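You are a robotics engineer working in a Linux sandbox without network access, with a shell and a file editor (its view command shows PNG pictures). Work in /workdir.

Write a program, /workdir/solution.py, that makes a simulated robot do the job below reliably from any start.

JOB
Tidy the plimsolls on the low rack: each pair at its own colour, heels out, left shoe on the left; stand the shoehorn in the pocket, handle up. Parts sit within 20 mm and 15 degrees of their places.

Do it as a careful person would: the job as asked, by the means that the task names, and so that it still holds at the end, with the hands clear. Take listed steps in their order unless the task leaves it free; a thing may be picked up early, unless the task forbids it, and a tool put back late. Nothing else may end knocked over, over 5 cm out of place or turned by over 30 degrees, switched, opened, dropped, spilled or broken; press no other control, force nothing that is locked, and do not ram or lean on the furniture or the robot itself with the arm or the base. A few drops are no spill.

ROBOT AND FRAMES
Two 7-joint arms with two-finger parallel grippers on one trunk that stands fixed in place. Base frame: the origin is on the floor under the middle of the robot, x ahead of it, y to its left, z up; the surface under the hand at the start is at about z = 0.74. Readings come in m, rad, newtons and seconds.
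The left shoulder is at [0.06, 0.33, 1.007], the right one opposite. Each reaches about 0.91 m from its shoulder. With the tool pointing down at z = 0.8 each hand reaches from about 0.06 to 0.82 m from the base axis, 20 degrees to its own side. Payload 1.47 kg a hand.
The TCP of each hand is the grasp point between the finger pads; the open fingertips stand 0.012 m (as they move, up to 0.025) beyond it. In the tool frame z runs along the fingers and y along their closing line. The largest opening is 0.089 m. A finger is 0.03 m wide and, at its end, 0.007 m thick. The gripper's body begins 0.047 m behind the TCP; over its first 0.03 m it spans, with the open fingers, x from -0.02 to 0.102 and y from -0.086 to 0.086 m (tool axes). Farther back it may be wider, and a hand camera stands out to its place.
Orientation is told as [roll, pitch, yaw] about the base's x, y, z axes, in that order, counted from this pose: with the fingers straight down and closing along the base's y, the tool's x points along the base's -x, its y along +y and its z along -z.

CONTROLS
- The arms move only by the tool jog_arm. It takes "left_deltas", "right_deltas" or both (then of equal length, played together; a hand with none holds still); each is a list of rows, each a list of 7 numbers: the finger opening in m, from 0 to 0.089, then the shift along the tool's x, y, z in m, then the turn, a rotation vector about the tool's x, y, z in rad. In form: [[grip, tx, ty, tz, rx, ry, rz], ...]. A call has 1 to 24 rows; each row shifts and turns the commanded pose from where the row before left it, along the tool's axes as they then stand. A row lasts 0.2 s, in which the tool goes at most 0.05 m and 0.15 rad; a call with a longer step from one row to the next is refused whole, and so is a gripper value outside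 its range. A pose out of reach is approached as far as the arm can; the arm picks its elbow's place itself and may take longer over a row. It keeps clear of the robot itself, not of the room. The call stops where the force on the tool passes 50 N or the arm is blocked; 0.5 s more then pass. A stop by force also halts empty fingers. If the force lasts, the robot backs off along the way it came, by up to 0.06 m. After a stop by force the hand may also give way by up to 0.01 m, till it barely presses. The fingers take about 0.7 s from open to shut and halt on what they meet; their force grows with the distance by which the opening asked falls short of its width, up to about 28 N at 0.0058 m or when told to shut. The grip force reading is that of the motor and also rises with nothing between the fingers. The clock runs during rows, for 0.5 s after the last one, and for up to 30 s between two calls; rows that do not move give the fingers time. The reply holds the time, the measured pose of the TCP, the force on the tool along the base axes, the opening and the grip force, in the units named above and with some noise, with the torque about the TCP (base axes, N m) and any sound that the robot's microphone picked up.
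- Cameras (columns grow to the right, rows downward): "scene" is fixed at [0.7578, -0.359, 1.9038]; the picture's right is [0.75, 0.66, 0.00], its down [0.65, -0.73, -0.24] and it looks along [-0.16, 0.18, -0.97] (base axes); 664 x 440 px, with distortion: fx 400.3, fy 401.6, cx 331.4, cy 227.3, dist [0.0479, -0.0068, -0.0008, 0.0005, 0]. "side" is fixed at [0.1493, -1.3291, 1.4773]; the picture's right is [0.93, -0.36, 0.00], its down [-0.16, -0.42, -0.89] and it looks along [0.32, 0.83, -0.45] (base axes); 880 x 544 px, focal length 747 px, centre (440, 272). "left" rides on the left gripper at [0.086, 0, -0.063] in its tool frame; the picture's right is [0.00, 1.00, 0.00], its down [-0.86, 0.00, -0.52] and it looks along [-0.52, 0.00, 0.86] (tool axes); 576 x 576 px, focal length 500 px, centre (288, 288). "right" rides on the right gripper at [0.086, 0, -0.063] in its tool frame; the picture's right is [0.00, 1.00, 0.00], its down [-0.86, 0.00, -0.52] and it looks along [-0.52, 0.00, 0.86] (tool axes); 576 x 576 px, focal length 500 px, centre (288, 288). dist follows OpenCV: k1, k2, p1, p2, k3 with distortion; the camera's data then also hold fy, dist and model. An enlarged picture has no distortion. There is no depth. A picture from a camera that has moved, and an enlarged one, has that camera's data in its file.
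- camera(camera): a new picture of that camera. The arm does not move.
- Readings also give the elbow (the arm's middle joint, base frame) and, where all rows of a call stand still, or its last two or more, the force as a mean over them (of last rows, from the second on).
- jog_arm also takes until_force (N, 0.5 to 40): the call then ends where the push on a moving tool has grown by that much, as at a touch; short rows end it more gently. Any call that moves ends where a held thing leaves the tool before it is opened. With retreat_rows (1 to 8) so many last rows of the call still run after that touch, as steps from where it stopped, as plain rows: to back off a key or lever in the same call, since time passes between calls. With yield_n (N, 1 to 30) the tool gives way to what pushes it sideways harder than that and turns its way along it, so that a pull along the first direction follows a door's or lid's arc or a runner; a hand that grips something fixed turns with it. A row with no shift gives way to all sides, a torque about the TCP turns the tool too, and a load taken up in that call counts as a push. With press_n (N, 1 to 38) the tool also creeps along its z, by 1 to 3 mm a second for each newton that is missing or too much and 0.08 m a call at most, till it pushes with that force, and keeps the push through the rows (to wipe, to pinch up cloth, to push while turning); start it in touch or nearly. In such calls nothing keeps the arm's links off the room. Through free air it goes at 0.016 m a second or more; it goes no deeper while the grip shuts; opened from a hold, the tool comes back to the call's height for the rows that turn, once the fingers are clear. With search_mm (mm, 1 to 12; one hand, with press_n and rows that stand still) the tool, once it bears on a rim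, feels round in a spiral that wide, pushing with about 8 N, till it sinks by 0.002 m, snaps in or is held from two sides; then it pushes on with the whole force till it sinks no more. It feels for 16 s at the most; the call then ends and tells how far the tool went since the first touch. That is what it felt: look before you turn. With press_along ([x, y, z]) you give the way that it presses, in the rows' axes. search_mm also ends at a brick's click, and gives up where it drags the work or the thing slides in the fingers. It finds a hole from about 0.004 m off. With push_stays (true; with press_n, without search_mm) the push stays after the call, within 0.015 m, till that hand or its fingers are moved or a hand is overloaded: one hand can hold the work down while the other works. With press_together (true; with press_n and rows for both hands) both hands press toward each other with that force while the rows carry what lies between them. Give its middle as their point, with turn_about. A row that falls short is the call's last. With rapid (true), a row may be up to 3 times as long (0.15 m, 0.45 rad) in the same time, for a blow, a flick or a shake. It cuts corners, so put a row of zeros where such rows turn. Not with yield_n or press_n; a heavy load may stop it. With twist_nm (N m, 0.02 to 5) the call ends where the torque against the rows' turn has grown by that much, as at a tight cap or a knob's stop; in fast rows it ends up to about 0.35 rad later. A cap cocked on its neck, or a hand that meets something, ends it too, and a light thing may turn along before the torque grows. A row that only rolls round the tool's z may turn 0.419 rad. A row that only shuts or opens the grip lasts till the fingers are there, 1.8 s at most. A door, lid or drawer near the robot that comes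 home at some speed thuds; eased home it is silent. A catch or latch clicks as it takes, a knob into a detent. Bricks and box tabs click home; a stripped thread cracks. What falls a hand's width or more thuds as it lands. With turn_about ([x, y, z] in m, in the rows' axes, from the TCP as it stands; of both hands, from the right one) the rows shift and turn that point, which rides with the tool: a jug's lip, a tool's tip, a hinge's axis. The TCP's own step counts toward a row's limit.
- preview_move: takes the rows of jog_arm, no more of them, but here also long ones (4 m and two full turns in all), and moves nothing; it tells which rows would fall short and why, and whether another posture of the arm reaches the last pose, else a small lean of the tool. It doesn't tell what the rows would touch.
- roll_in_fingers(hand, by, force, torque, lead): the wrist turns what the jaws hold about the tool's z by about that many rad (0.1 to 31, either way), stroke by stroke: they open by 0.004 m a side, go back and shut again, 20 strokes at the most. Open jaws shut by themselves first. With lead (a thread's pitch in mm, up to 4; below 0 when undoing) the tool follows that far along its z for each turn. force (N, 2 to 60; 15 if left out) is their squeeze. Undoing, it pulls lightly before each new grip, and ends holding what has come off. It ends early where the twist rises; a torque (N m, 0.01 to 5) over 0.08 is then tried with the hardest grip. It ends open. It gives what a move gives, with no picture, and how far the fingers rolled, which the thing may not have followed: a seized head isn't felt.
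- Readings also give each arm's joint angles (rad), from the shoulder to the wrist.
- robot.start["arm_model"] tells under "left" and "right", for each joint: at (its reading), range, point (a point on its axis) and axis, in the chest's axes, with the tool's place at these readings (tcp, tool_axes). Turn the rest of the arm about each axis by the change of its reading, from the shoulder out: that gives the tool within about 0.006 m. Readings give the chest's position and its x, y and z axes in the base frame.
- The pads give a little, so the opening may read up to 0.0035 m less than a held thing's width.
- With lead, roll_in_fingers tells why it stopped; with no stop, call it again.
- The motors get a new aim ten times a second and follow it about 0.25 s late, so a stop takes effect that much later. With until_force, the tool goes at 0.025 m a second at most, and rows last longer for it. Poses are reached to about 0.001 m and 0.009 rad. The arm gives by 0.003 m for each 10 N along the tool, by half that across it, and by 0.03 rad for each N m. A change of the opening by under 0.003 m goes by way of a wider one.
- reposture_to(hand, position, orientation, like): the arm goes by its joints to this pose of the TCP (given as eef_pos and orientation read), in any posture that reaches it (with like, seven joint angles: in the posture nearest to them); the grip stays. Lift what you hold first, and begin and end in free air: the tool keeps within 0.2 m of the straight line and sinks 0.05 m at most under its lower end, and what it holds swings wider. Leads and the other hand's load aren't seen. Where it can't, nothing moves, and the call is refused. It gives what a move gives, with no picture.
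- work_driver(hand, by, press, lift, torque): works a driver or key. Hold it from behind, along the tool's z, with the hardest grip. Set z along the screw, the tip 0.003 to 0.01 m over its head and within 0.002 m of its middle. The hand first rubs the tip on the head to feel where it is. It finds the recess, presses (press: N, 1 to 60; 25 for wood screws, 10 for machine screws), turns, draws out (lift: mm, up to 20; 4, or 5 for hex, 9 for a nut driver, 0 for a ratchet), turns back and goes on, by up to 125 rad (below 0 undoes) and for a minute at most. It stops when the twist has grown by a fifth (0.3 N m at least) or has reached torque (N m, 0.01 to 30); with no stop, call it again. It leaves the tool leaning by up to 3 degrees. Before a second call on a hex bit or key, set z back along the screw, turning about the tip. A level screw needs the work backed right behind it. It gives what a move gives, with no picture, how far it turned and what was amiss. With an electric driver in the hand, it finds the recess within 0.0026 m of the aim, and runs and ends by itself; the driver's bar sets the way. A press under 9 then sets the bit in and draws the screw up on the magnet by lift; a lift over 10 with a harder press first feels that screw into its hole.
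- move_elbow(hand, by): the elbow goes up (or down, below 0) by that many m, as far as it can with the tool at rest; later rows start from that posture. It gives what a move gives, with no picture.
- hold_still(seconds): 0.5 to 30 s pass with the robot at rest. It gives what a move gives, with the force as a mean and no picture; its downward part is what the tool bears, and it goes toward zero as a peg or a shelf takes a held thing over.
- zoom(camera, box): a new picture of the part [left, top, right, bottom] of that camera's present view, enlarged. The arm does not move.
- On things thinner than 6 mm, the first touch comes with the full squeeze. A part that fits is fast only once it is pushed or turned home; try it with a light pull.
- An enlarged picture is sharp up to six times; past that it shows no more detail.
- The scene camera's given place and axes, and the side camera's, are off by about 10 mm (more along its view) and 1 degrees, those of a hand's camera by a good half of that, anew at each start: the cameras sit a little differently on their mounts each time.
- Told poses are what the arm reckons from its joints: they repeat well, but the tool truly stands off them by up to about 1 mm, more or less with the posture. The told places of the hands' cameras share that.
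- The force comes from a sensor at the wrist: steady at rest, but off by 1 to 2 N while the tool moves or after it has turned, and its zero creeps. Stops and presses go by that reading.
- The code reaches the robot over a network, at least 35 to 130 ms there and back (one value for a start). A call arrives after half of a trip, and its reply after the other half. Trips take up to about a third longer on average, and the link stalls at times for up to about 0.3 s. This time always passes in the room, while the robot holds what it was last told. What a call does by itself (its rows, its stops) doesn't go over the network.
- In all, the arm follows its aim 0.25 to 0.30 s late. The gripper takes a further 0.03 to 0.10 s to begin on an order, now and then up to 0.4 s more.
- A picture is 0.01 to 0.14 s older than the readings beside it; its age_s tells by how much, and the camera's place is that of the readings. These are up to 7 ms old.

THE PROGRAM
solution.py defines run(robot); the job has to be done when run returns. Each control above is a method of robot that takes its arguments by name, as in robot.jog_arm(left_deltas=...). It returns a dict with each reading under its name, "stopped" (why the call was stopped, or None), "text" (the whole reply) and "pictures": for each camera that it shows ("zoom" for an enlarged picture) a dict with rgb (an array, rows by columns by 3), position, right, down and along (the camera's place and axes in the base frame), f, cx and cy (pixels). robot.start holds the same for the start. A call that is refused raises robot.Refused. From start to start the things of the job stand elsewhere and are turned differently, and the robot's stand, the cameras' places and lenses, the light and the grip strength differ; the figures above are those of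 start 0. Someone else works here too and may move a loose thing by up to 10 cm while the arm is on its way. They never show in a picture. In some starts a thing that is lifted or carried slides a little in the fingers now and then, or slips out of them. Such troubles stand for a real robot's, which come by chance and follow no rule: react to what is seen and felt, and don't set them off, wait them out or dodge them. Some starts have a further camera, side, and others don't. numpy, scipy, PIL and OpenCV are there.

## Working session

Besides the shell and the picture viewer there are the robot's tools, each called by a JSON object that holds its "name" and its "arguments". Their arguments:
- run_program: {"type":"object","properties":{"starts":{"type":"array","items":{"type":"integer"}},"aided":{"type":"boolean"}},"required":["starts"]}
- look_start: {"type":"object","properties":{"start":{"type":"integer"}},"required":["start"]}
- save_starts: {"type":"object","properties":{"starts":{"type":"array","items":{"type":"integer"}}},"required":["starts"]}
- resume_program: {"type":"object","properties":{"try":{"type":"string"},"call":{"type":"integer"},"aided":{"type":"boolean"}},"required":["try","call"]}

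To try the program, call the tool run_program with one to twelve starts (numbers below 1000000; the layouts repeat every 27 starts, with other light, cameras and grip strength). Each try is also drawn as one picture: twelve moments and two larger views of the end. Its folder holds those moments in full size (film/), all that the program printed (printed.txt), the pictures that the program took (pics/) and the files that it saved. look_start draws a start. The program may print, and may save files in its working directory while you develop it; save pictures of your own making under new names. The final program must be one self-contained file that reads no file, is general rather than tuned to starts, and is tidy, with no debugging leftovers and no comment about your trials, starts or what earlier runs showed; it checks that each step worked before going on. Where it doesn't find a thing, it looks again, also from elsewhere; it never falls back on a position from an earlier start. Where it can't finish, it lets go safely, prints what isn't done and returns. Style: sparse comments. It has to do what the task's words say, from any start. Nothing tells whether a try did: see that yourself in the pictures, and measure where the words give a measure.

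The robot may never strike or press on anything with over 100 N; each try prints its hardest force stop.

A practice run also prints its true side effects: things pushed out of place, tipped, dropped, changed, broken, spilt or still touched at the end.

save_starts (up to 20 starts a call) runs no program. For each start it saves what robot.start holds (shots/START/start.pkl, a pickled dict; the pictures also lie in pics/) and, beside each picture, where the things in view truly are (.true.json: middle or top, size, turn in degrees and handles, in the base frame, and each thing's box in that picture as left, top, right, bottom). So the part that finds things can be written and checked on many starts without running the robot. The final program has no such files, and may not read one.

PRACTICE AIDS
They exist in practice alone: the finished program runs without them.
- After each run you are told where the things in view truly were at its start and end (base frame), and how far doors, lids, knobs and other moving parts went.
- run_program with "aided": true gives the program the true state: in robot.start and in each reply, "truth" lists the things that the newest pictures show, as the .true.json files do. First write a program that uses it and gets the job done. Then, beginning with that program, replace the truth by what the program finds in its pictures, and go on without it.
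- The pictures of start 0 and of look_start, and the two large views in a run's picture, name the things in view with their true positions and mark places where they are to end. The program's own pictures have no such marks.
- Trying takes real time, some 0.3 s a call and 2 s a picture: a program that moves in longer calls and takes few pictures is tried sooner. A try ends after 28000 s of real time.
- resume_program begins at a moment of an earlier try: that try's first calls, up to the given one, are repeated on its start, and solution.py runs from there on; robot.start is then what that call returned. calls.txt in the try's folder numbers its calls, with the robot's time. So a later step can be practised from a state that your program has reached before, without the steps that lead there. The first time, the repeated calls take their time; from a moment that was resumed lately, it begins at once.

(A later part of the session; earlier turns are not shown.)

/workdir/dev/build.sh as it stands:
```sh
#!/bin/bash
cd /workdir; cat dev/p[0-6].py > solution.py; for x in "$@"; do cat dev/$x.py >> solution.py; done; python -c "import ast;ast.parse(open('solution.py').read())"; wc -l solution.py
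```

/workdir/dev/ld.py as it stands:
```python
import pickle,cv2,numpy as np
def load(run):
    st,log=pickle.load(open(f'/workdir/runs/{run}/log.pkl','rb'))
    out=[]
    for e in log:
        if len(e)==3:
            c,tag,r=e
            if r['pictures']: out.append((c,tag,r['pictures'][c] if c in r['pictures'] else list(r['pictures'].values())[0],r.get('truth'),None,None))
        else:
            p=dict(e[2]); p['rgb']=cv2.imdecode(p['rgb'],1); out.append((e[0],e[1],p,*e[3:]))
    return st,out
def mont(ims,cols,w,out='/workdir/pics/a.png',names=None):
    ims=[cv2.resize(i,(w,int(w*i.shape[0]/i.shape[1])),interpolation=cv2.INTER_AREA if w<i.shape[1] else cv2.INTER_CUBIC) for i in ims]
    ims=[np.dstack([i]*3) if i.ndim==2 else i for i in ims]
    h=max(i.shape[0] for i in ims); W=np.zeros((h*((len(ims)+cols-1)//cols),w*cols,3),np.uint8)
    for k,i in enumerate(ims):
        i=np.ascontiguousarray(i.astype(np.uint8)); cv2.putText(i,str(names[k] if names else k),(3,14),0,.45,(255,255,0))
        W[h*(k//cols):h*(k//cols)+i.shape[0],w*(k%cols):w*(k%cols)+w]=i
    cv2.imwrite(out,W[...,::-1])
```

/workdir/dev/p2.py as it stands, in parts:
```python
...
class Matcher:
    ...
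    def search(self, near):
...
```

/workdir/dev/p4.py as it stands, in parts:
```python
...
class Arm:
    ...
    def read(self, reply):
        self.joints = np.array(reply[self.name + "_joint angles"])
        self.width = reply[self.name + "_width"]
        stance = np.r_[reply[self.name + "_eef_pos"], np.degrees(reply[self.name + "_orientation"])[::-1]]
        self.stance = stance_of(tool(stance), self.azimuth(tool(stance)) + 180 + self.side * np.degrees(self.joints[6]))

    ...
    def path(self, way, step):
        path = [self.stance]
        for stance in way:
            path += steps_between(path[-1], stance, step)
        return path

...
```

View /workdir/pics/a.png

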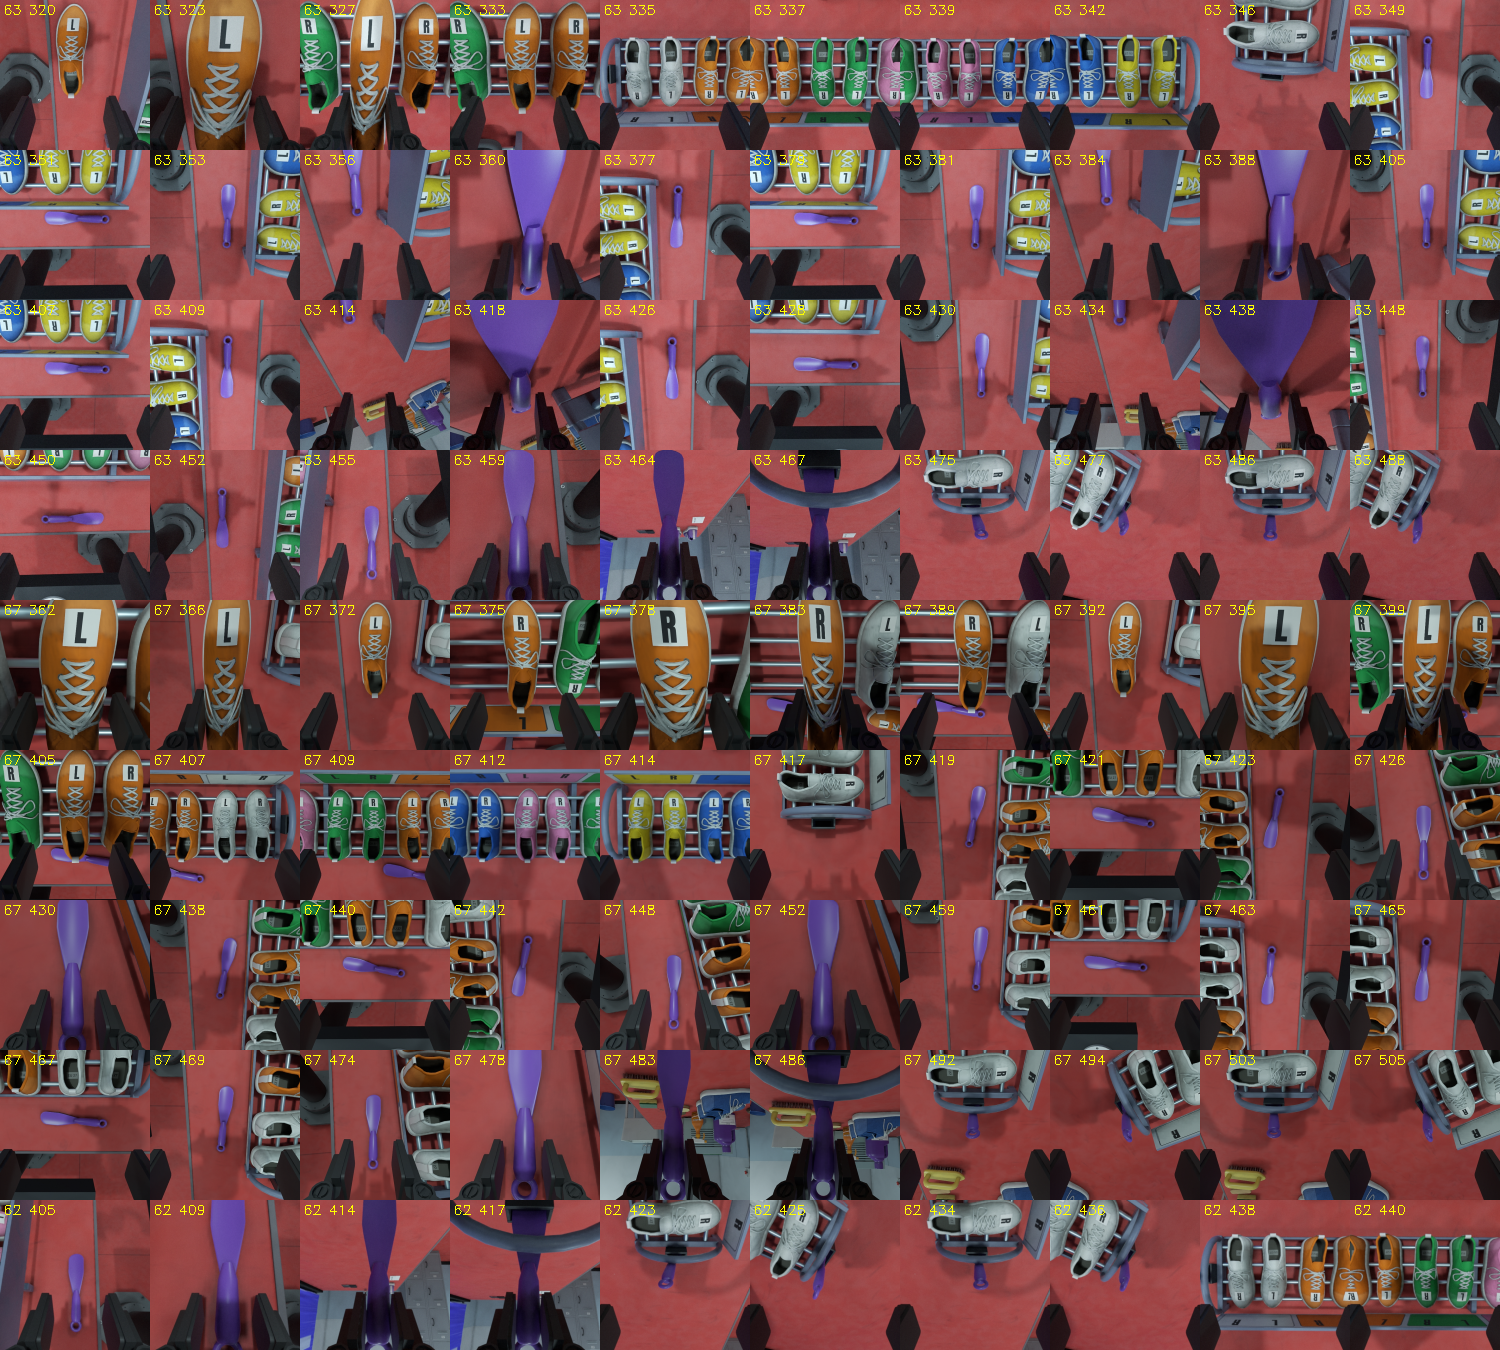

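```bash
cd /workdir; sed -n 343,406p runs/040_start63017/calls.txt | awk '{printf "%s:%s:%s  ",$1,$2,substr($4,1,4)}'; dev/build.sh dbg
```

```text
343:569.0:jog_  344:570.6:repo  345:575.8:jog_  346:575.9:came  347:578.6:jog_  348:581.0:jog_  349:581.0:came  350:584.1:jog_  351:584.2:came  352:587.3:jog_  353:587.3:came  354:591.2:prev  355:593.0:jog_  356:593.1:came  357:594.6:jog_  358:598.8:jog_  359:599.5:jog_  360:599.6:came  361:601.3:jog_  362:603.8:jog_  363:605.3:jog_  364:609.2:jog_  365:614.1:jog_  366:615.0:move  367:617.0:jog_  368:622.5:jog_  369:623.7:jog_  370:625.3:jog_  371:629.0:jog_  372:629.9:jog_  373:631.3:jog_  374:634.5:jog_  375:639.1:repo  376:641.1:jog_  377:641.2:came  378:644.3:jog_  379:644.4:came  380:647.4:jog_  381:647.5:came  382:651.5:prev  383:653.3:jog_  384:653.3:came  385:654.9:jog_  386:659.1:jog_  387:659.9:jog_  388:659.9:came  389:661.1:jog_  390:663.5:jog_  391:664.9:jog_  392:669.1:jog_  393:673.6:jog_  394:674.6:move  395:676.1:jog_  396:681.6:jog_  397:683.0:jog_  398:684.6:jog_  399:688.4:jog_  400:689.4:jog_  401:690.7:jog_  402:693.9:jog_  403:697.8:repo  404:700.6:jog_  405:700.6:came  406:703.7:jog_  1702 solution.py
```

{"name": "resume_program", "arguments": {"try": "040_start63017", "call": 341}}

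```text
start 63017: the program ran to its end; ended at 954 s after 209 calls; force stops 0; side effects: none; picture: runs/041_start63017/film.png
truly, at the start (base frame, m): low plimsoll rack middle [0.59, 0.167, 0.806], turned 89.0 degrees; yellow plimsoll middle [0.593, 0.03, 0.819], turned -179.0 degrees; yellow plimsoll middle [0.605, 0.546, 0.819], turned -2.0 degrees; blue plimsoll middle [0.598, -0.065, 0.819], turned -2.0 degrees; blue plimsoll middle [0.594, -0.142, 0.819], turned -3.0 degrees; pink plimsoll middle [0.593, -0.316, 0.819], turned 1.0 degrees; pink plimsoll middle [0.599, 0.28, 0.819], turned 178.0 degrees; green plimsoll middle [0.607, 0.623, 0.819], turned 1.0 degrees; green plimsoll middle [0.588, -0.236, 0.819], turned -179.0 degrees; orange plimsoll middle [0.604, 0.451, 0.819], turned -1.0 degrees; orange plimsoll middle [0.601, 0.374, 0.819], turned -3.0 degrees; white plimsoll middle [0.598, 0.2, 0.818], turned -2.0 degrees; white plimsoll middle [0.594, 0.108, 0.819], turned 177.0 degrees; shoehorn middle [0.438, -0.278, 0.747], turned -92.0 degrees
truly, at the end (base frame, m): low plimsoll rack middle [0.59, 0.167, 0.806], turned 89.0 degrees; yellow plimsoll middle [0.59, -0.318, 0.819], turned -180.0 degrees; yellow plimsoll middle [0.59, -0.236, 0.819], turned 178.0 degrees; blue plimsoll middle [0.593, -0.143, 0.819], turned -179.0 degrees; blue plimsoll middle [0.594, -0.062, 0.819], turned 178.0 degrees; pink plimsoll middle [0.594, 0.031, 0.819], turned 180.0 degrees; pink plimsoll middle [0.597, 0.108, 0.819], turned 178.0 degrees; green plimsoll middle [0.6, 0.197, 0.819], turned 180.0 degrees; green plimsoll middle [0.6, 0.28, 0.819], turned 178.0 degrees; orange plimsoll middle [0.603, 0.372, 0.819], turned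 -180.0 degrees; orange plimsoll middle [0.604, 0.452, 0.819], turned 178.0 degrees; white plimsoll middle [0.605, 0.545, 0.818], turned -180.0 degrees; white plimsoll middle [0.605, 0.626, 0.819], turned 178.0 degrees; shoehorn middle [0.598, 0.712, 0.838], turned 87.0 degrees
The shoehorn needs another try.
The shoehorn slipped out of the fingers.
All plimsolls and the shoehorn are in place.
{'straighten': 8, 'moves': 4} real 1247 events 7
```

```bash
cd /workdir; sed -n '/MOVE shoehorn/,$p' runs/041_start63017/trace.txt | cut -c7-215 | head -120
```

```text
#54 MOVE shoehorn right [ 0.032  0.     0.    22.   ] cost 314 [-0.151 -0.436  0.007] y-91 t2 -> [-0.204 -0.25   0.007] y90 t2 real 823
#55     jog_ r 8 [ 0.299 -0.5    1.061] [-127.    0.    0.] j [ 0.5 -0.9 -0.7  2.3 -0.5  1.7 -0.9] w 0.0888 F [0.3, 0.1, -0.6] 
#56     repo r 0 [ 0.3  -0.5   1.06] [-162.   -0.   -0.] j [-0.6 -0.6 -0.   2.3 -0.   1.4 -0.9] w 0.0888 F [0.0, -0.1, -0.4] 
#58     jog_ r 13 [ 0.404 -0.309  0.945] [-92.  -2.  22.] j [-0.  -0.7  0.1  2.8  0.   0.6 -1.5] w 0.0283 F [0.5, 0.0, -0.3] 
#59   confirm shoehorn True [] mid 0.91 max 0.92@85
#60     jog_ r 4 [ 0.404 -0.309  0.829] [-92.  -2.  22.] j [-0.2 -0.3  0.3  3.  -0.1  0.1 -1.4] w 0.0283 F [0.4, -0.1, -0.3] 
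#61     jog_ r 17 [ 0.427 -0.31   0.771] [-92.  -2.  22.] j [-2.  -0.1  2.   2.9 -0.2 -0.2 -1.2] w 0.0283 F [-0.7, 0.3, 1.8] stopped in row 17 (right hand): the force on the tool changed by as much as was aske
#62     jog_ r 1 [ 0.426 -0.311  0.772] [-92.  -2.  22.] j [-2.  -0.1  2.   2.9 -0.2 -0.2 -1.3] w 0.0283 F [0.0, 0.1, 0.0] 
#63   confirm shoehorn True [] mid 0.91 max 0.91@84
#64     jog_ r 1 [ 0.426 -0.311  0.772] [-92.  -2.  22.] j [-1.9 -0.1  2.   2.9 -0.2 -0.2 -1.3] w 0.0185 F [0.9, -0.1, 1.2] 
#65     jog_ r 5 [ 0.396 -0.31   0.775] [-92.  -2.  22.] j [-1.6 -0.3  1.5  2.9 -1.1 -0.3 -0.5] w 0.0185 F [-0.2, 0.1, 0.2] 
#66     jog_ r 3 [ 0.374 -0.31   0.831] [-92.  -2.  22.] j [-1.4 -0.6  1.1  2.8 -1.9 -0.6  0.3] w 0.0185 F [0.1, -0.4, 0.3] 
#67 !! short ['row 16 (row 16: joint 6, 7 at its end (1 is at the shoulder); short by 0.004 m and 0.035 rad)']
#67     jog_ r 24 [ 0.386 -0.162  0.943] [161.  -2.  15.] j [-1.7 -1.2  1.4  1.8 -2.3 -1.7  3.1] w 0.0185 F [0.5, -0.1, 0.3] 
#68 !! short ['row 21 (row 21: joint 6, 7 at its end (1 is at the shoulder); short by 0.007 m and 0.0 rad)']
#68     jog_ r 21 [ 0.299 -0.499  1.055] [94.  0.  0.] j [-2.5 -0.9  1.   2.  -2.4 -1.7  3.1] w 0.0185 F [0.0, 0.4, -0.2] 
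#69 !! REFUSED reposture_to it found no way there; nothing moved
#70 !! short ['row 1']
#70     move r 0 [ 0.299 -0.499  1.054] [94.  0.  0.] j [-2.5 -0.9  1.   2.  -2.4 -1.7  3.1] w 0.0185 F [0.4, 0.1, 0.0] 
#71 !! short ['row 5 (row 5: joint 6, 7 at its end (1 is at the shoulder); short by 0.033 m and 0.0 rad)']
#71     jog_ r 21 [ 0.393 -0.478  0.875] [94.  0.  1.] j [-2.6 -1.4  1.3  2.1 -1.9 -1.7  3.1] w 0.0185 F [-0.3, -0.1, 0.1] 
#72     jog_ r 24 [ 0.403 -0.323  0.945] [-106.   -2.   21.] j [-1.4 -0.7  1.1  2.4 -2.4 -0.9  1.1] w 0.0185 F [-0.2, -0.3, 0.0] 
#73     jog_ r 3 [ 0.403 -0.309  0.944] [-92.  -2.  22.] j [-1.3 -0.6  1.   2.4 -2.4 -0.9  0.8] w 0.0185 F [0.1, -0.1, -0.4] 
#74     jog_ r 5 [ 0.426 -0.31   0.839] [-92.  -2.  22.] j [-1.6 -0.4  1.4  2.5 -2.3 -0.5  0.7] w 0.0185 F [0.2, 0.4, -0.5] 
#75     jog_ r 14 [ 0.426 -0.31   0.772] [-92.  -2.  22.] j [-2.5 -0.2  2.4  2.6 -2.  -0.1  0.3] w 0.0185 F [-0.4, 0.3, 2.0] stopped in row 14 (right hand): the force on the tool changed by as much as was aske
#75   lower True -1
#76     jog_ r 1 [ 0.427 -0.309  0.772] [-92.  -2.  22.] j [-2.5 -0.2  2.4  2.6 -2.  -0.1  0.3] w 0.0288 F [-0.3, 0.1, -0.1] 
#77     jog_ r 3 [ 0.403 -0.309  0.828] [-92.  -2.  22.] j [-2.3  0.4  2.2  2.9 -1.3  0.3 -0.5] w 0.0288 F [-0.1, -0.7, -0.1] 
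#78     jog_ r 13 [ 0.301 -0.5    1.06 ] [-134.    0.    0.] j [-2.6  1.   2.4  2.3 -0.6  1.7 -0.8] w 0.0288 F [0.0, -0.1, -0.1] 
#79     repo r 0 [ 0.3  -0.5   1.06] [-171.    0.    0.] j [-0.6 -0.6 -0.   2.3 -0.   1.4 -0.8] w 0.0288 F [-0.1, -0.2, -0.1] 
#80     jog_ r 11 [ 0.44  -0.258  1.014] [-91.  15.  -0.] j [-0.  -0.3  0.   2.3  0.3  1.2 -1.6] w 0.0888 F [0.1, -0.1, -0.1] 
#82     jog_ r 12 [ 0.457 -0.278  1.015] [179.  15.  -0.] j [-0.4 -0.5  0.4  2.4  0.2  0.9 -0. ] w 0.0888 F [0.0, -0.1, 0.1] 
#84     jog_ r 12 [ 0.438 -0.297  1.016] [89. 15. -0.] j [-0.9 -0.6  1.   2.2  0.2  1.3  1.5] w 0.0888 F [0.1, 0.5, -0.1] 
#85   search shoehorn [ 0.438 -0.278  0.8  ] [ 0.438 -0.278  0.746] y-92 t157 0.87
#85 find shoehorn True flat [-0.15  -0.435  0.007] y-91 t2 []
#85 MOVE shoehorn left [  0.032   0.    -25.     22.   ] cost 375 [-0.15  -0.435  0.007] y-91 t2 -> [-0.204  0.1    0.007] y90 t2 real 920
#86     jog_ r 8 [ 0.3  -0.5   1.06] [39.  0.  0.] j [-1.2 -0.7  0.4  2.3  0.2  1.5  1.6] w 0.0888 F [0.2, 0.6, -0.2] 
#87     repo r 0 [ 0.3   -0.499  1.06 ] [54. -0.  0.] j [-0.6 -0.6  0.   2.3  0.   1.4  1.6] w 0.0888 F [-0.4, 0.3, 0.1] 
#89     jog_ l 24 [ 0.403 -0.308  0.947] [-102.  -25.   24.] j [-1.2 -0.9  2.   1.5  1.2  0.7  1.9] w 0.0288 F [0.6, 0.3, 0.0] 
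#90   confirm shoehorn True [] mid 0.78 max 0.79@85
#91     jog_ l 4 [ 0.403 -0.308  0.832] [-102.  -25.   24.] j [-1.3 -1.1  2.2  1.6  1.4  0.5  1.8] w 0.0288 F [0.4, 0.4, -0.1] 
#92     jog_ l 17 [ 0.426 -0.309  0.774] [-103.  -25.   25.] j [-1.4 -1.2  2.2  1.5  1.5  0.5  1.7] w 0.0288 F [0.0, 0.2, 0.7] stopped in row 17 (left hand): the force on the tool changed by as much as was ask
#93     jog_ l 1 [ 0.425 -0.308  0.775] [-103.  -25.   25.] j [-1.4 -1.2  2.2  1.5  1.5  0.5  1.7] w 0.0288 F [-0.4, 0.0, 0.2] 
#94   confirm shoehorn True [] mid 0.70 max 0.70@84
#95     jog_ l 1 [ 0.425 -0.308  0.776] [-103.  -25.   25.] j [-1.4 -1.2  2.2  1.5  1.5  0.5  1.7] w 0.0168 F [0.3, 0.1, 0.2] 
#96     jog_ l 5 [ 0.395 -0.307  0.779] [-103.  -25.   25.] j [-1.3 -1.1  2.2  1.5  1.5  0.5  1.7] w 0.0137 F [-0.3, 0.3, -0.3] 
#97     jog_ l 3 [ 0.385 -0.309  0.809] [-103.  -25.   25.] j [-1.3 -1.1  2.2  1.6  1.4  0.5  1.7] w 0.0 F [-0.2, -0.7, 1.8] stopped in row 3 (left hand): the held thing left the tool; the commanded pose is no
#97 !! STOP stopped in row 3 (left hand): the held thing left the tool; the commanded pose is now the 
#98     jog_ l 1 [ 0.385 -0.307  0.804] [-103.  -25.   25.] j [-1.3 -1.1  2.2  1.6  1.4  0.5  1.7] w 0.0288 F [0.2, 0.3, 0.0] 
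#99     jog_ l 1 [ 0.385 -0.307  0.834] [-103.  -25.   25.] j [-1.2 -1.1  2.1  1.6  1.4  0.5  1.8] w 0.0288 F [-0.4, 0.2, 0.2] 
#100     jog_ l 23 [0.3   0.5   1.058] [-25.   0.  -0.] j [-0.9 -0.6  0.2  2.3  0.1  1.4  2. ] w 0.0288 F [-0.5, -0.2, 0.2] 
#101     repo l 0 [0.3   0.499 1.06 ] [-31.   0.   0.] j [-0.6 -0.6  0.   2.3  0.   1.4  2. ] w 0.0288 F [-0.1, 0.1, 0.3] 
#102     jog_ r 6 [ 0.398 -0.3    1.015] [89. 15.  0.] j [-0.4 -0.5  0.5  2.3 -0.   1.3  1.7] w 0.0888 F [0.4, 0.2, -0.3] 
#104     jog_ r 12 [ 0.418 -0.279  1.014] [179.  15.   0.] j [ 0.1 -0.6  0.1  2.5 -0.   1.   0.2] w 0.0888 F [-0.1, -0.2, 0.0] 
#106     jog_ r 12 [ 0.399 -0.26   1.015] [-91.  15.   0.] j [ 0.6 -0.5 -0.4  2.4  0.   1.2 -1.4] w 0.0888 F [0.6, -0.2, -0.1] 
#107   search shoehorn [ 0.399 -0.28   0.8  ] [ 0.409 -0.278  0.745] y-93 t157 0.84
#107 find shoehorn True flat [-0.179 -0.435  0.007] y-92 t2 []
#107 MOVE shoehorn right [0.032 0.    0.    0.   ] cost 249 [-0.179 -0.435  0.007] y-92 t2 -> [-0.204 -0.05   0.007] y90 t2 real 971
#109     jog_ r 4 [ 0.407 -0.309  0.944] [-93.  -2.   0.] j [ 0.5 -0.4 -0.4  2.5 -0.2  1.1 -1.3] w 0.0357 F [-0.2, 0.3, 0.2] 
#110   confirm shoehorn True [] mid 0.90 max 0.96@85
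#111     jog_ r 4 [ 0.407 -0.309  0.827] [-93.  -2.  -0.] j [ 0.5 -0.2 -0.4  2.7 -0.2  0.6 -1.3] w 0.0357 F [0.5, 0.2, 0.5] 
#112     jog_ r 17 [ 0.408 -0.308  0.765] [-93.  -2.   0.] j [ 0.5  0.1 -0.4  2.7 -0.   0.4 -1.4] w 0.0357 F [-0.2, -0.1, 1.3] stopped in row 17 (right hand): the force on the tool changed by as much as was as
#113     jog_ r 1 [ 0.407 -0.308  0.766] [-93.  -2.   0.] j [ 0.5  0.1 -0.4  2.7 -0.   0.4 -1.4] w 0.0357 F [-0.1, 0.0, -0.1] 
#114   confirm shoehorn True [] mid 0.88 max 0.89@85
#115     jog_ r 1 [ 0.407 -0.308  0.766] [-93.  -2.   0.] j [ 0.5  0.1 -0.4  2.7 -0.   0.4 -1.4] w 0.0199 F [0.2, 0.0, 0.0] 
#116     jog_ r 3 [ 0.406 -0.308  0.826] [-93.  -2.   0.] j [ 0.5 -0.2 -0.4  2.7 -0.2  0.6 -1.3] w 0.0199 F [0.1, 0.0, -0.2] 
#117     jog_ r 24 [0.414 0.118 0.924] [97. -2. -0.] j [ 0.7  0.4  0.2  1.7 -0.1  1.   2.4] w 0.0199 F [-0.1, 0.0, -0.1] 
#118     jog_ r 3 [0.391 0.14  0.831] [89. -2. -0.] j [ 0.8  0.5  0.2  1.8 -0.1  0.8  2.6] w 0.0199 F [-0.6, 0.1, -0.2] 
#119     jog_ r 1 [0.391 0.139 0.831] [89. -2. -0.] j [ 0.8  0.5  0.2  1.8 -0.1  0.8  2.6] w 0.0199 F [-0.1, -0.2, -0.3] 
#120     jog_ r 14 [0.392 0.14  0.766] [89. -2.  0.] j [ 0.8  0.6  0.2  1.8 -0.1  0.7  2.6] w 0.0199 F [-0.3, 0.0, 0.2] stopped in row 14 (right hand): the force on the tool changed by as much as was asked; th
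#120   lower True -1
#121     jog_ r 1 [0.392 0.139 0.766] [89. -2.  0.] j [ 0.8  0.6  0.2  1.8 -0.1  0.7  2.6] w 0.0359 F [-0.1, -0.3, 0.3] 
#122     jog_ r 3 [0.392 0.14  0.826] [89. -2.  0.] j [ 0.8  0.5  0.2  1.8 -0.1  0.8  2.6] w 0.0363 F [-0.5, -0.2, 0.0] 
#123     jog_ r 20 [ 0.297 -0.5    1.061] [25.  0. -0.] j [ 0.1 -0.8 -0.5  2.3 -0.3  1.5  2.5] w 0.0363 F [-0.1, 0.5, -0.2] 
#124     jog_ l 10 [0.392 0.129 1.015] [-91.  15.   0.] j [-0.2 -0.3  0.8  2.1 -0.   1.4  2.1] w 0.0888 F [0.2, 0.7, 1.0] 
#126     jog_ l 12 [0.411 0.109 1.015] [179.  15.  -1.] j [ 0.1 -0.4  0.4  2.3  0.   1.   0.5] w 0.0888 F [0.7, 0.6, 1.8] 
#128     jog_ l 12 [0.391 0.09  1.014] [89. 16.  0.] j [ 0.5 -0.3 -0.   2.3  0.3  1.1 -1.2] w 0.0888 F [0.2, 0.0, 0.9] 
#129   search shoehorn [0.391 0.109 0.8  ] [0.39  0.108 0.747] y90 t7 0.85
#129 find shoehorn True flat [-0.204 -0.05   0.007] y91 t2 []
#129 MOVE shoehorn left [ 0.058  0.    48.     0.   ] cost 124 [-0.204 -0.05   0.007] y91 t2 -> [-0.     0.548  0.103] y90 t90 real 1026
#131     jog_ l 5 [0.391 0.166 0.945] [89. 46. -1.] j [ 0.6 -0.4 -0.5  2.6  0.8  0.9 -2. ] w 0.0399 F [0.4, 0.6, 0.5] 
#132   confirm shoehorn True [] mid 0.91 max 0.91@84
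#133     jog_ l 4 [0.39  0.165 0.831] [90. 46.  0.] j [ 0.7 -0.  -0.6  2.6  1.2  0.9 -2.4] w 0.0399 F [-0.1, 0.5, 0.5] 
#134     jog_ l 17 [0.391 0.164 0.767] [89. 46. -0.] j [ 0.6  0.2 -0.5  2.6  1.4  0.9 -2.7] w 0.0399 F [0.4, -0.2, 0.4] stopped in row 17 (left hand): the force on the tool changed by as much as was asked; the
#135     jog_ l 1 [0.391 0.164 0.768] [89. 46. -0.] j [ 0.6  0.2 -0.5  2.6  1.4  0.9 -2.7] w 0.0399 F [-0.1, 0.1, 0.0] 
#136   confirm shoehorn True [] mid 0.96 max 0.96@84
#137     jog_ l 1 [0.391 0.164 0.768] [89. 46. -0.] j [ 0.6  0.2 -0.5  2.6  1.4  0.9 -2.7] w 0.0204 F [-0.2, 0.1, -0.2] 
#138     jog_ l 3 [0.391 0.165 0.829] [89. 46. -0.] j [ 0.6 -0.  -0.6  2.6  1.2  0.9 -2.4] w 0.0204 F [0.1, 0.3, 0.0] 
#139     jog_ l 21 [0.431 0.683 0.944] [ 89. -42.   0.] j [-0.1 -0.  -0.5  2.3 -1.1  0.7 -1.4] w 0.0204 F [0.0, -0.5, 0.6] 
#140     jog_ l 10 [0.604 0.678 1.035] [ 89. -42.   0.] j [-0.   0.4 -0.5  1.6 -0.6  1.  -1.7] w 0.0204 F [-0.3, -0.3, -0.3] 
#141   regauge True [-0.  0.  0.] y0 t0 []
#142     jog_ l 1 [0.605 0.683 1.026] [ 89. -42.   0.] j [-0.   0.4 -0.5  1.6 -0.6  0.9 -1.7] w 0.0204 F [-0.2, -0.3, 0.3] 
#143     jog_ l 20 [0.605 0.682 0.925] [ 89. -42.  -0.] j [-0.   0.5 -0.5  1.7 -0.7  0.7 -1.5] w 0.0204 F [0.0, 0.5, -0.5] 
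#144   blade in True
#145     jog_ l 15 [0.605 0.683 0.897] [ 89. -42.  -0.] j [-0.   0.6 -0.5  1.7 -0.7  0.7 -1.5] w 0.0204 F [-0.1, -0.5, 0.9] stopped in row 15 (left hand): the force on the tool changed by as much as was asked;
#146     jog_ l 8 [0.605 0.683 0.896] [ 89. -42.  -0.] j [-0.   0.6 -0.5  1.7 -0.7  0.7 -1.5] w 0.0252 F [0.1, -0.7, 0.5] 
#147     jog_ l 10 [0.605 0.683 0.896] [ 89. -42.  -0.] j [-0.   0.6 -0.5  1.7 -0.7  0.7 -1.5] w 0.0601 F [0.2, -0.6, 0.5] 
#148     jog_ l 3 [0.605 0.644 0.942] [ 89. -42.  -0.] j [ 0.1  0.4 -0.5  1.8 -0.7  0.8 -1.5] w 0.0601 F [0.1, -0.7, 0.7] 
#149     jog_ l 8 [0.604 0.647 1.021] [89. -5. -0.] j [-0.3  0.5 -0.3  1.2  0.1  1.4 -2.1] w 0.0888 F [0.1, -0.4, 0.4] 
#151     jog_ l 9 [0.555 0.675 1.022] [29. -5.  0.] j [-1.2  0.5  0.7  1.4 -0.3  1.3 -3.1] w 0.0888 F [0.0, -0.9, 0.0] 
#152    scores mid 0.10 max 0.80@227
#152    scores mid 0.05 max 0.53@276
#152   horn stands True []
#153     jog_ l 11 [0.605 0.644 0.941] [ 89. -42.  -0.] j [-0.7  0.4  0.4  1.7 -1.1  1.  -1.3] w 0.0601 F [0.2, -0.5, 0.1] 
#154     jog_ l 12 [0.605 0.683 0.896] [ 89. -41.  -0.] j [-0.7  0.6  0.4  1.7 -1.1  1.  -1.3] w 0.0601 F [0.2, 0.2, 0.4] 
#155     jog_ l 1 [0.605 0.683 0.896] [ 89. -41.  -0.] j [-0.7  0.6  0.4  1.7 -1.1  1.  -1.3] w 0.0172 F [0.2, 0.3, 0.2] 
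#156     jog_ l 5 [0.611 0.684 0.898] [ 98. -42.  -1.] j [-0.7  0.6  0.4  1.6 -1.1  1.1 -1.2] w 0.0 F [-0.2, -0.4, 0.1] stopped in row 4 (left hand): the held thing left the tool; the commanded pose is now the
#156 !! STOP stopped in row 4 (left hand): the held thing left the tool; the commanded pose is now the 
#157     jog_ l 8 [0.61  0.685 0.897] [ 98. -42.  -0.] j [-0.7  0.6  0.4  1.6 -1.1  1.1 -1.2] w 0.004 F [0.2, 0.2, -0.2] 
#158     jog_ l 10 [0.61  0.685 0.897] [ 98. -42.  -0.] j [-0.7  0.6  0.4  1.6 -1.1  1.1 -1.2] w 0.0601 F [0.0, 0.4, 0.1] 
#159     jog_ l 4 [0.604 0.643 0.942] [ 89. -42.  -1.] j [-0.7  0.4  0.4  1.7 -1.1  1.  -1.3] w 0.0601 F [0.2, 0.2, -0.1] 
#160     jog_ l 8 [0.603 0.647 1.022] [89. -5.  0.] j [-0.8  0.6  0.5  1.2 -0.4  1.4 -1.9] w 0.0888 F [-0.1, 0.3, 0.1] 
#162     jog_ l 9 [0.556 0.676 1.022] [29. -5.  0.] j [-1.2  0.5  0.8  1.4 -0.4  1.3 -3. ] w 0.0888 F [-0.5, -0.2, -0.9] 
#163    scores mid 0.10 max 0.88@796
#163    scores mid 0.08 max 0.52@233
#163   horn stands True []
#164     jog_ l 11 [0.604 0.643 0.941] [ 89. -42.  -0.] j [-0.7  0.5  0.5  1.7 -1.1  1.1 -1.3] w 0.0601 F [-0.1, 0.1, 0.3] 
#165     jog_ l 13 [0.608 0.683 0.896] [ 89. -42.  -0.] j [-0.8  0.6  0.4  1.7 -1.2  1.  -1.3] w 0.0601 F [0.1, -0.5, 0.4] 
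#166     jog_ l 1 [0.608 0.683 0.896] [ 89. -42.  -0.] j [-0.8  0.6  0.4  1.7 -1.2  1.  -1.3] w 0.0 F [-0.3, -0.3, -0.3] 
#167     jog_ l 2 [0.612 0.683 0.897] [ 90. -42.  -0.] j [-0.7  0.6  0.4  1.6 -1.2  1.  -1.3] w 0.0 F [-0.1, 0.2, 0.0] 
```

```bash
cd /workdir; sed -n '/#167/,$p' runs/041_start63017/trace.txt | cut -c7-135 | head -60; cd dev; python - <<'E'
from env import *
run='041_start63017'
ns=[int(l.split()[0]) for l in open(f'/workdir/runs/{run}/calls.txt') if l.split()[3]=='camera']
fs=sorted((f for f in glob.glob(f'/workdir/runs/{run}/pics/*.png')),key=lambda f:int(os.path.basename(f).split('_')[0]))
mont([cv2.imread(f)[...,::-1][:400,88:488] for f in fs[-16:-4]],4,330)
E
grep -h "horn stands" ../runs/*/trace.txt | grep true | sed 's/.*\] y/y/' | tr '\n' ';' | cut -c1-3000
```

```text
#167     jog_ l 2 [0.612 0.683 0.897] [ 90. -42.  -0.] j [-0.7  0.6  0.4  1.6 -1.2  1.  -1.3] w 0.0 F [-0.1, 0.2, 0.0] 
#168     jog_ l 8 [0.612 0.683 0.897] [ 90. -42.  -0.] j [-0.7  0.6  0.4  1.6 -1.2  1.  -1.3] w 0.004 F [-0.1, 0.0, 0.0] 
#169     jog_ l 10 [0.612 0.683 0.897] [ 90. -42.  -0.] j [-0.7  0.6  0.4  1.6 -1.2  1.  -1.3] w 0.0601 F [0.0, -0.1, -0.1] 
#170     jog_ l 4 [0.604 0.644 0.942] [ 89. -42.  -0.] j [-0.7  0.4  0.5  1.7 -1.1  1.1 -1.3] w 0.0601 F [0.0, -0.1, -0.2] 
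#171     jog_ l 8 [0.604 0.646 1.021] [89. -5. -0.] j [-0.9  0.6  0.7  1.2 -0.4  1.4 -1.9] w 0.0888 F [0.0, -0.4, -0.7] 
#173     jog_ l 9 [0.556 0.676 1.022] [29. -5.  0.] j [-1.2  0.5  0.9  1.4 -0.4  1.3 -3. ] w 0.0888 F [0.1, -0.5, -0.7] 
#174    scores mid 0.10 max 0.88@796
#174    scores mid 0.07 max 0.52@233
#174   horn stands True []
#175     jog_ l 11 [0.604 0.644 0.942] [ 89. -42.  -0.] j [-0.8  0.5  0.5  1.7 -1.1  1.1 -1.3] w 0.0601 F [0.3, -0.6, 0.3] 
#176     jog_ l 13 [0.611 0.683 0.897] [ 89. -41.  -0.] j [-0.8  0.6  0.5  1.7 -1.2  1.  -1.3] w 0.0601 F [-0.4, -0.3, 0.0] 
#177     jog_ l 1 [0.612 0.683 0.897] [ 89. -42.   0.] j [-0.8  0.6  0.5  1.7 -1.2  1.  -1.3] w 0.0 F [0.1, 0.0, 0.0] 
#178     jog_ l 2 [0.615 0.684 0.897] [ 89. -42.   0.] j [-0.8  0.6  0.5  1.6 -1.2  1.  -1.3] w 0.0 F [-0.2, -0.3, -0.2] 
#179     jog_ l 8 [0.615 0.684 0.897] [ 90. -41.  -0.] j [-0.8  0.6  0.5  1.6 -1.2  1.  -1.3] w 0.004 F [-0.3, -0.2, 0.1] 
#180     jog_ l 10 [0.615 0.684 0.897] [ 90. -41.  -0.] j [-0.8  0.6  0.5  1.6 -1.2  1.  -1.3] w 0.0596 F [-0.4, -0.1, -0.2] 
#181     jog_ l 4 [0.605 0.643 0.941] [ 89. -42.  -0.] j [-0.8  0.5  0.6  1.7 -1.1  1.1 -1.3] w 0.0596 F [-0.1, 0.1, -0.2] 
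#182     jog_ l 8 [0.603 0.646 1.022] [89. -5.  0.] j [-0.9  0.6  0.7  1.2 -0.5  1.5 -1.9] w 0.0884 F [-0.1, 0.0, -0.2] 
#184     jog_ l 9 [0.556 0.676 1.022] [29. -5. -0.] j [-1.3  0.5  1.   1.4 -0.5  1.3 -3. ] w 0.0884 F [-0.7, -0.5, -0.7] 
#185    scores mid 0.10 max 0.88@796
#185    scores mid 0.08 max 0.52@233
#185   horn stands True []
#186     jog_ l 10 [0.301 0.499 1.059] [96.  0.  0.] j [-1.6 -0.8  0.6  2.3  0.4  1.6 -2.6] w 0.0596 F [0.3, 0.1, -0.6] 
#187     repo l 0 [0.3  0.5  1.06] [89.  0. -0.] j [-0.6 -0.6 -0.   2.3 -0.   1.4 -2.2] w 0.0596 F [-0.2, 0.1, 0.1] 
#188     jog_ l 10 [0.604 0.642 0.94 ] [ 89. -42.   0.] j [-0.5  0.4  0.2  1.7 -1.   1.  -1.4] w 0.0596 F [-0.3, 0.1, -0.3] 
#189     jog_ l 13 [0.615 0.684 0.897] [ 89. -42.  -0.] j [-0.5  0.5  0.2  1.7 -1.   0.9 -1.3] w 0.0596 F [0.4, 0.0, 0.4] 
#190     jog_ l 1 [0.615 0.684 0.898] [ 89. -42.  -0.] j [-0.5  0.5  0.2  1.7 -1.   0.9 -1.3] w 0.0 F [0.0, 0.0, 0.3] 
#191     jog_ l 2 [0.619 0.683 0.897] [ 90. -41.  -1.] j [-0.5  0.6  0.2  1.6 -1.   0.9 -1.3] w 0.0 F [0.3, -0.5, 0.3] 
#192     jog_ l 8 [0.618 0.684 0.897] [ 90. -41.  -0.] j [-0.5  0.6  0.2  1.6 -1.   0.9 -1.3] w 0.004 F [0.1, 0.2, 0.1] 
#193     jog_ l 10 [0.618 0.684 0.897] [ 90. -41.  -0.] j [-0.5  0.6  0.2  1.6 -1.   0.9 -1.3] w 0.0601 F [0.0, 0.1, 0.2] 
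#194     jog_ l 4 [0.604 0.642 0.941] [ 89. -42.  -0.] j [-0.5  0.4  0.2  1.7 -1.   1.  -1.3] w 0.0601 F [0.1, -0.2, -0.3] 
#195     jog_ l 8 [0.604 0.647 1.022] [89. -5. -0.] j [-0.7  0.5  0.3  1.2 -0.2  1.4 -2. ] w 0.0888 F [0.1, 0.2, -0.5] 
#197     jog_ l 9 [0.556 0.675 1.021] [29. -5.  0.] j [-1.2  0.5  0.7  1.4 -0.3  1.3 -3.1] w 0.0888 F [-0.3, -0.3, -0.5] 
#198    scores mid 0.10 max 0.88@796
#198    scores mid 0.07 max 0.53@233
#198   horn stands True []
#199     jog_ l 20 [0.572 0.542 1.034] [179.  28.   0.] j [-1.  -0.1  0.5  2.1  0.4  0.7 -0.7] w 0.0888 F [0.9, 0.8, 0.2] 
#201     jog_ l 7 [0.569 0.283 1.034] [179.  28.  -0.] j [-0.8 -0.3  0.9  2.3  0.4  0.7 -0.2] w 0.0888 F [0.9, 0.4, 0.2] 
#203     jog_ l 7 [0.564 0.026 1.034] [179.  28.  -0.] j [-1.2 -0.5  1.7  1.9  0.3  0.8  0.4] w 0.0888 F [0.8, 1.0, 0.5] 
#205     jog_ l 13 [0.301 0.5   1.058] [-108.   -0.    0.] j [-1.  -0.7  0.3  2.3  0.2  1.5  0.4] w 0.0888 F [0.4, 0.0, 0.1] 
#206     repo l 0 [0.3   0.499 1.06 ] [-119.    0.    0.] j [-0.6 -0.6  0.   2.3  0.   1.4  0.4] w 0.0888 F [0.2, 0.1, 0.3] 
#207     jog_ r 20 [ 0.561 -0.234  1.034] [178.  28.   0.] j [ 0.9 -0.3 -0.6  2.2 -0.4  0.7  0.6] w 0.0888 F [-0.2, -0.5, -0.4] 
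#208 INSPECT True
#209     jog_ r 10 [ 0.3  -0.5   1.06] [129.  -0.  -0.] j [ 0.4 -0.9 -0.6  2.3 -0.5  1.6  0.8] w 0.0888 F [0.0, -0.3, 0.0] 
y-84.0 t2 d[ 2. -3.  4.];y-94.0 t21 d[  4. -23. -34.];y-91.0 t9 d[ -1. -10.   5.];y-105.0 t12 d[10. -2.  5.];y84.0 t11 d[8. 6. 5.];y93.0 t12 d[7. 9. 6.];y-96.0 t4 d[-3. -3.  4.];y-91.0 t5 d[-5. -4.  4.];y106.0 t11 d[11.  2.  5.];y-95.0 t3 d[ 2. -6.  4.];y78.0 t0 d[-0.  1.  4.];y90.0 t12 d[-9.  9.  6.];y-77.0 t11 d[-9. -3.  5.];y-77.0 t11 d[-9. -3.  5.];y-77.0 t11 d[-9. -3.  5.];y-80.0 t2 d[-1. -4.  4.];y-80.0 t2 d[-1. -4.  4.];y95.0 t5 d[-0.  8.  4.];y-84.0 t4 d[-4. -3.  4.];y-89.0 t3 d[-3. -2.  4.];y85.0 t2 d[4. 4. 4.];y85.0 t2 d[4. 4. 4.];y85.0 t2 d[4. 4. 4.];y-90.0 t9 d[-0. -9.  5.];y-79.0 t10 d[10. -2.  5.];y-98.0 t3 d[ 0. -4.  4.];y-88.0 t2 d[ 1. -4.  4.];y-78.0 t11 d[-10.  -3.   5.];y-95.0 t3 d[-0. -4.  4.];y-98.0 t1 d[ 1. -1.  3.];y95.0 t1 d[0. 3. 4.];y75.0 t5 d[-3.  3.  4.];y84.0 t1 d[0. 3. 4.];y95.0 t4 d[-2.  1.  4.];y97.0 t3 d[-3.  3.  4.];y-87.0 t2 d[-0. -4.  4.];y96.0 t3 d[-3.  2.  4.];y-107.0 t3 d[4. 2. 3.];y-86.0 t3 d[ 3. -3.  4.];y-95.0 t1 d[-1. -2.  4.];y-95.0 t2 d[ 0. -3.  4.];y-91.0 t3 d[ 1. -3.  4.];y98.0 t4 d[-4.  3.  4.];y-99.0 t2 d[-2. -3.  4.];y77.0 t1 d[-2.  2.  4.];y-92.0 t2 d[-1.  1. -1.];y-89.0 t2 d[-1. -1. -1.];y-89.0 t2 d[-1. -1. -1.];y-89.0 t3 d[-1. -1. -1.];y-90.0 t3 d[-2.  1. -1.];y-85.0 t2 d[ 0.  1. -1.];y-86.0 t9 d[ 1.  0. -0.];y-93.0 t3 d[ 2.  0. -1.];y-92.0 t4 d[ 1.  0. -1.];y-92.0 t3 d[ 1.  0. -1.];y-94.0 t2 d[-1.  3. -1.];y-90.0 t2 d[-1.  3. -1.];y-89.0 t2 d[-1.  3. -1.];y-90.0 t3 d[-2.  3. -1.];y-89.0 t4 d[-1.  2. -1.];y82.0 t4 d[ 1.  4. -1.];y88.0 t2 d[ 0. -2. -1.];y89.0 t3 d[-1. -2. -1.];y90.0 t3 d[ 1. -2. -1.];y89.0 t4 d[ 0. -1. -1.];y-89.0 t9 d[ 1.  2. -1.];y-93.0 t2 d[ 1.  3. -1.];y-90.0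 t3 d[-1. -0. -1.];y-88.0 t3 d[-3.  0. -1.];y98.0 t2 d[ 0. -3. -1.];
```

View /workdir/pics/a.png

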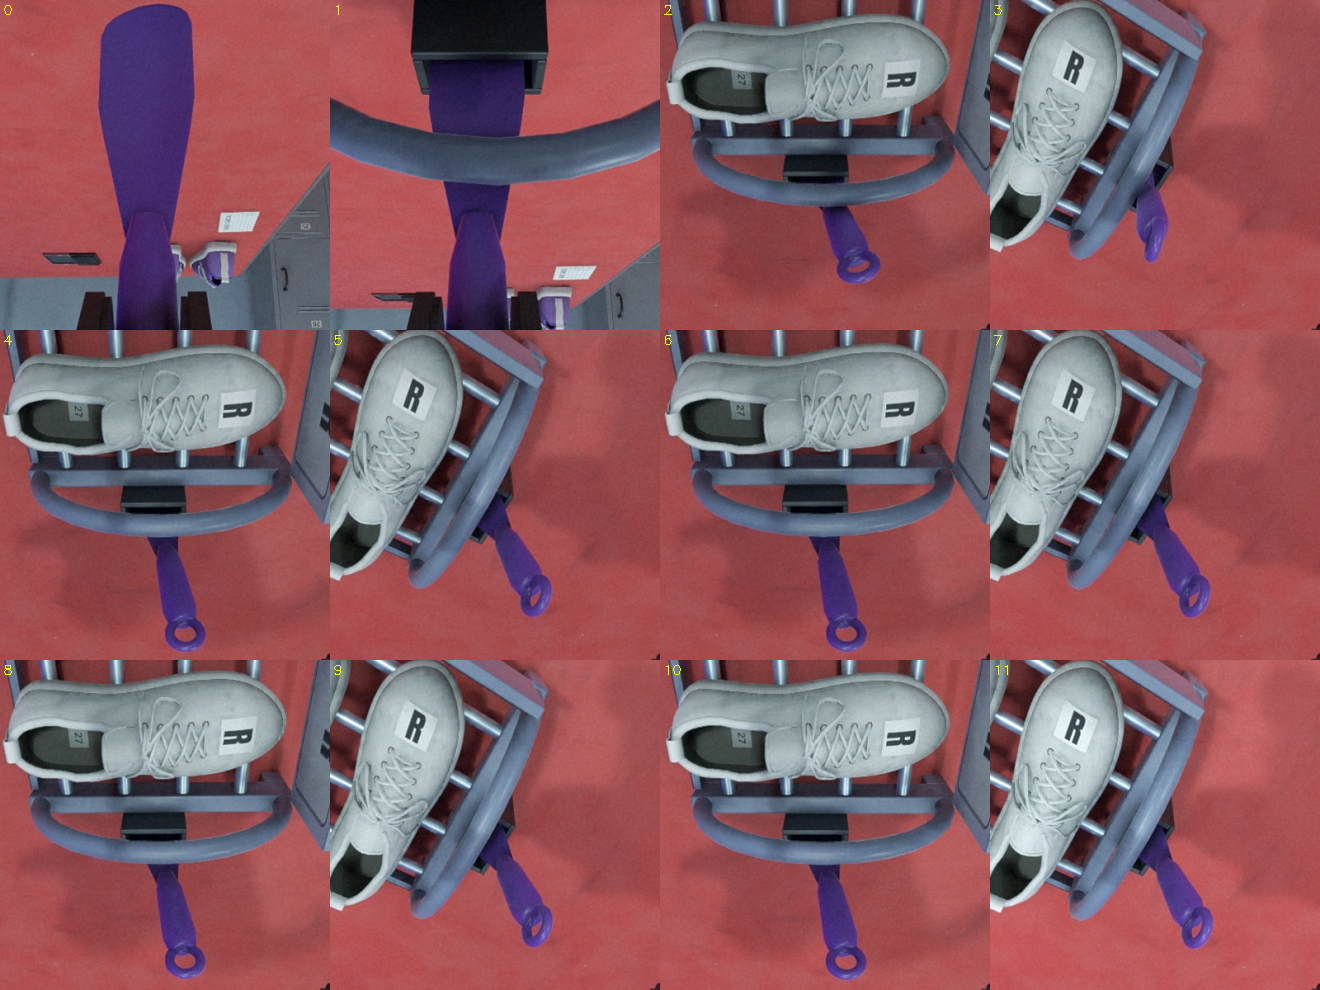

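```bash
cd /workdir; python - <<'E'
import glob,re,numpy as np
for f in sorted(glob.glob('runs/0[234]*/trace.txt')):
    j6=[]
    for l in open(f):
        m=re.search(r' j \[(.*?)\]',l)
        if m: j6.append(float(m[1].split()[5]))
    t=open(f).read()
    if j6 and (min(j6)<0.1 or 'REFUSED repo' in t): print(f[5:-10],min(j6),sum(np.array(j6)<0),t.count('REFUSED repo'))
print(len(glob.glob('runs/0[234]*/trace.txt')))
E
cat dev/build.sh; tail -18 dev/dbg.py; cat dev/x3.py
```

```text
021_start4036 0.0 0 0
022_start107 -0.0 0 0
022_start134 -0.0 0 0
022_start4036 0.0 0 0
022_start80 -0.1 3 0
023_start80 -0.1 3 0
024_start80 -0.1 3 0
025_start11750 -0.4 6 0
025_start13080 0.0 0 0
025_start15170 0.0 0 0
025_start15740 -1.4 11 0
026_start11750 -1.5 9 0
027_start11750 -0.2 4 0
027_start14980 -0.5 12 0
032_start40001 -0.4 4 0
032_start41003 0.0 0 0
032_start42011 -1.4 11 0
032_start44021 0.0 0 0
032_start46007 -0.0 0 0
039_start900011 -0.0 0 0
041_start63017 -1.7 14 1
61
#!/bin/bash
cd /workdir; cat dev/p[0-6].py > solution.py; for x in "$@"; do cat dev/$x.py >> solution.py; done; python -c "import ast;ast.parse(open('solution.py').read())"; wc -l solution.py
_wrap(Job, "confirm", before=lambda *a: _S.update(sc="label"), after=lambda j, r, t, a: (_log if r else _ev)("  confirm", t.name, r, _true(t), _S["sc"]))
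_wrap(Job, "pick_up", after=lambda j, r, m: r or _ev("pick failed", m.thing.name))
_wrap(Job, "set_down", after=lambda j, r, m: (_log if r and (m.thing is j.horn or not m.thing.lost and within(m.goal, m.thing.pose, .007, 5)) else _ev)("  set", m.thing.name, r, "lost" * int(m.thing.lost), _p(np.linalg.inv(m.goal) @ m.thing.pose), _true(m.thing)[-22:]))
_wrap(Shoe, "slide", after=lambda s, r, *a: _ev("  slide NONE") if r is None else (_ev if norm(r / [.008, .01, 10]) > 1 else _log)("  slide", s.name, (r * [1000, 1000, 1]).round(1)))
_wrap(Job, "lower", after=lambda j, r, a, s: (_log if r else _ev)("  lower", r, round(1000 * (a.stance[2] - s[2]))))
def _rg(h, r, v, hand):
    P = h.pose; h.pose = hand @ h.grip; d = np.linalg.inv(_S["grip"]) @ h.grip
    (_log if r and within(d, np.eye(4), .001, .5) else _ev)("  regauge", r, _p(d), _true(h)); h.pose = P
_wrap(Horn, "regauge", before=lambda h, *a: _S.update(grip=h.grip), after=_rg)
_wrap(Job, "blade_in_pocket", after=lambda j, r, v: (_log if r else _ev)("  blade in", r))
_wrap(Job, "check_horn", after=lambda j, r: (_log if j.horn_stands else _ev)("  horn stands", j.horn_stands, _true(j.horn)))
_wrap(Job, "locate_pocket", after=lambda j, r: _log("  pocket", j.pocket * 1000))
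_wrap(Job, "inspect", after=lambda j, r: (_log if r else _ev)("INSPECT", r))
_run = run
def run(robot):
    try: _run(_R(robot))
    except Exception: print(_tb.format_exc()[-900:]); _log(_tb.format_exc())
    print(dict(_N), "real %.0f" % (_time.time() - _T0), "events", len(_EV))


_pu = Job.pick_up
def _pick(j, m):
    if m.thing is j.horn or not m.thing.flat or _RN.random() > 0.45: return _pu(j, m)
    for a in _RN.permutation([-55, -45, -35, -22, 20, 32, 42]):
        pose = tool(m.pick) @ np.linalg.inv(swung([0, 0, a]))
        s = [s for _, same, s in j.stances(pose, m.grasp.opening, j.obstacles(m.thing)) if same is m.arm and abs(s[3] - m.pick[3]) < 90]
        if s:
            _ev("SWING", a); _N["swing"] += 1
            r = _pu(j, m._replace(pick=s[0]))
            if r: m.arm.move(j.above(m.arm, s[0])); m.thing.grip = np.linalg.inv(m.grasp.settled)
            return r
    return _pu(j, m)
Job.pick_up = _pick
```

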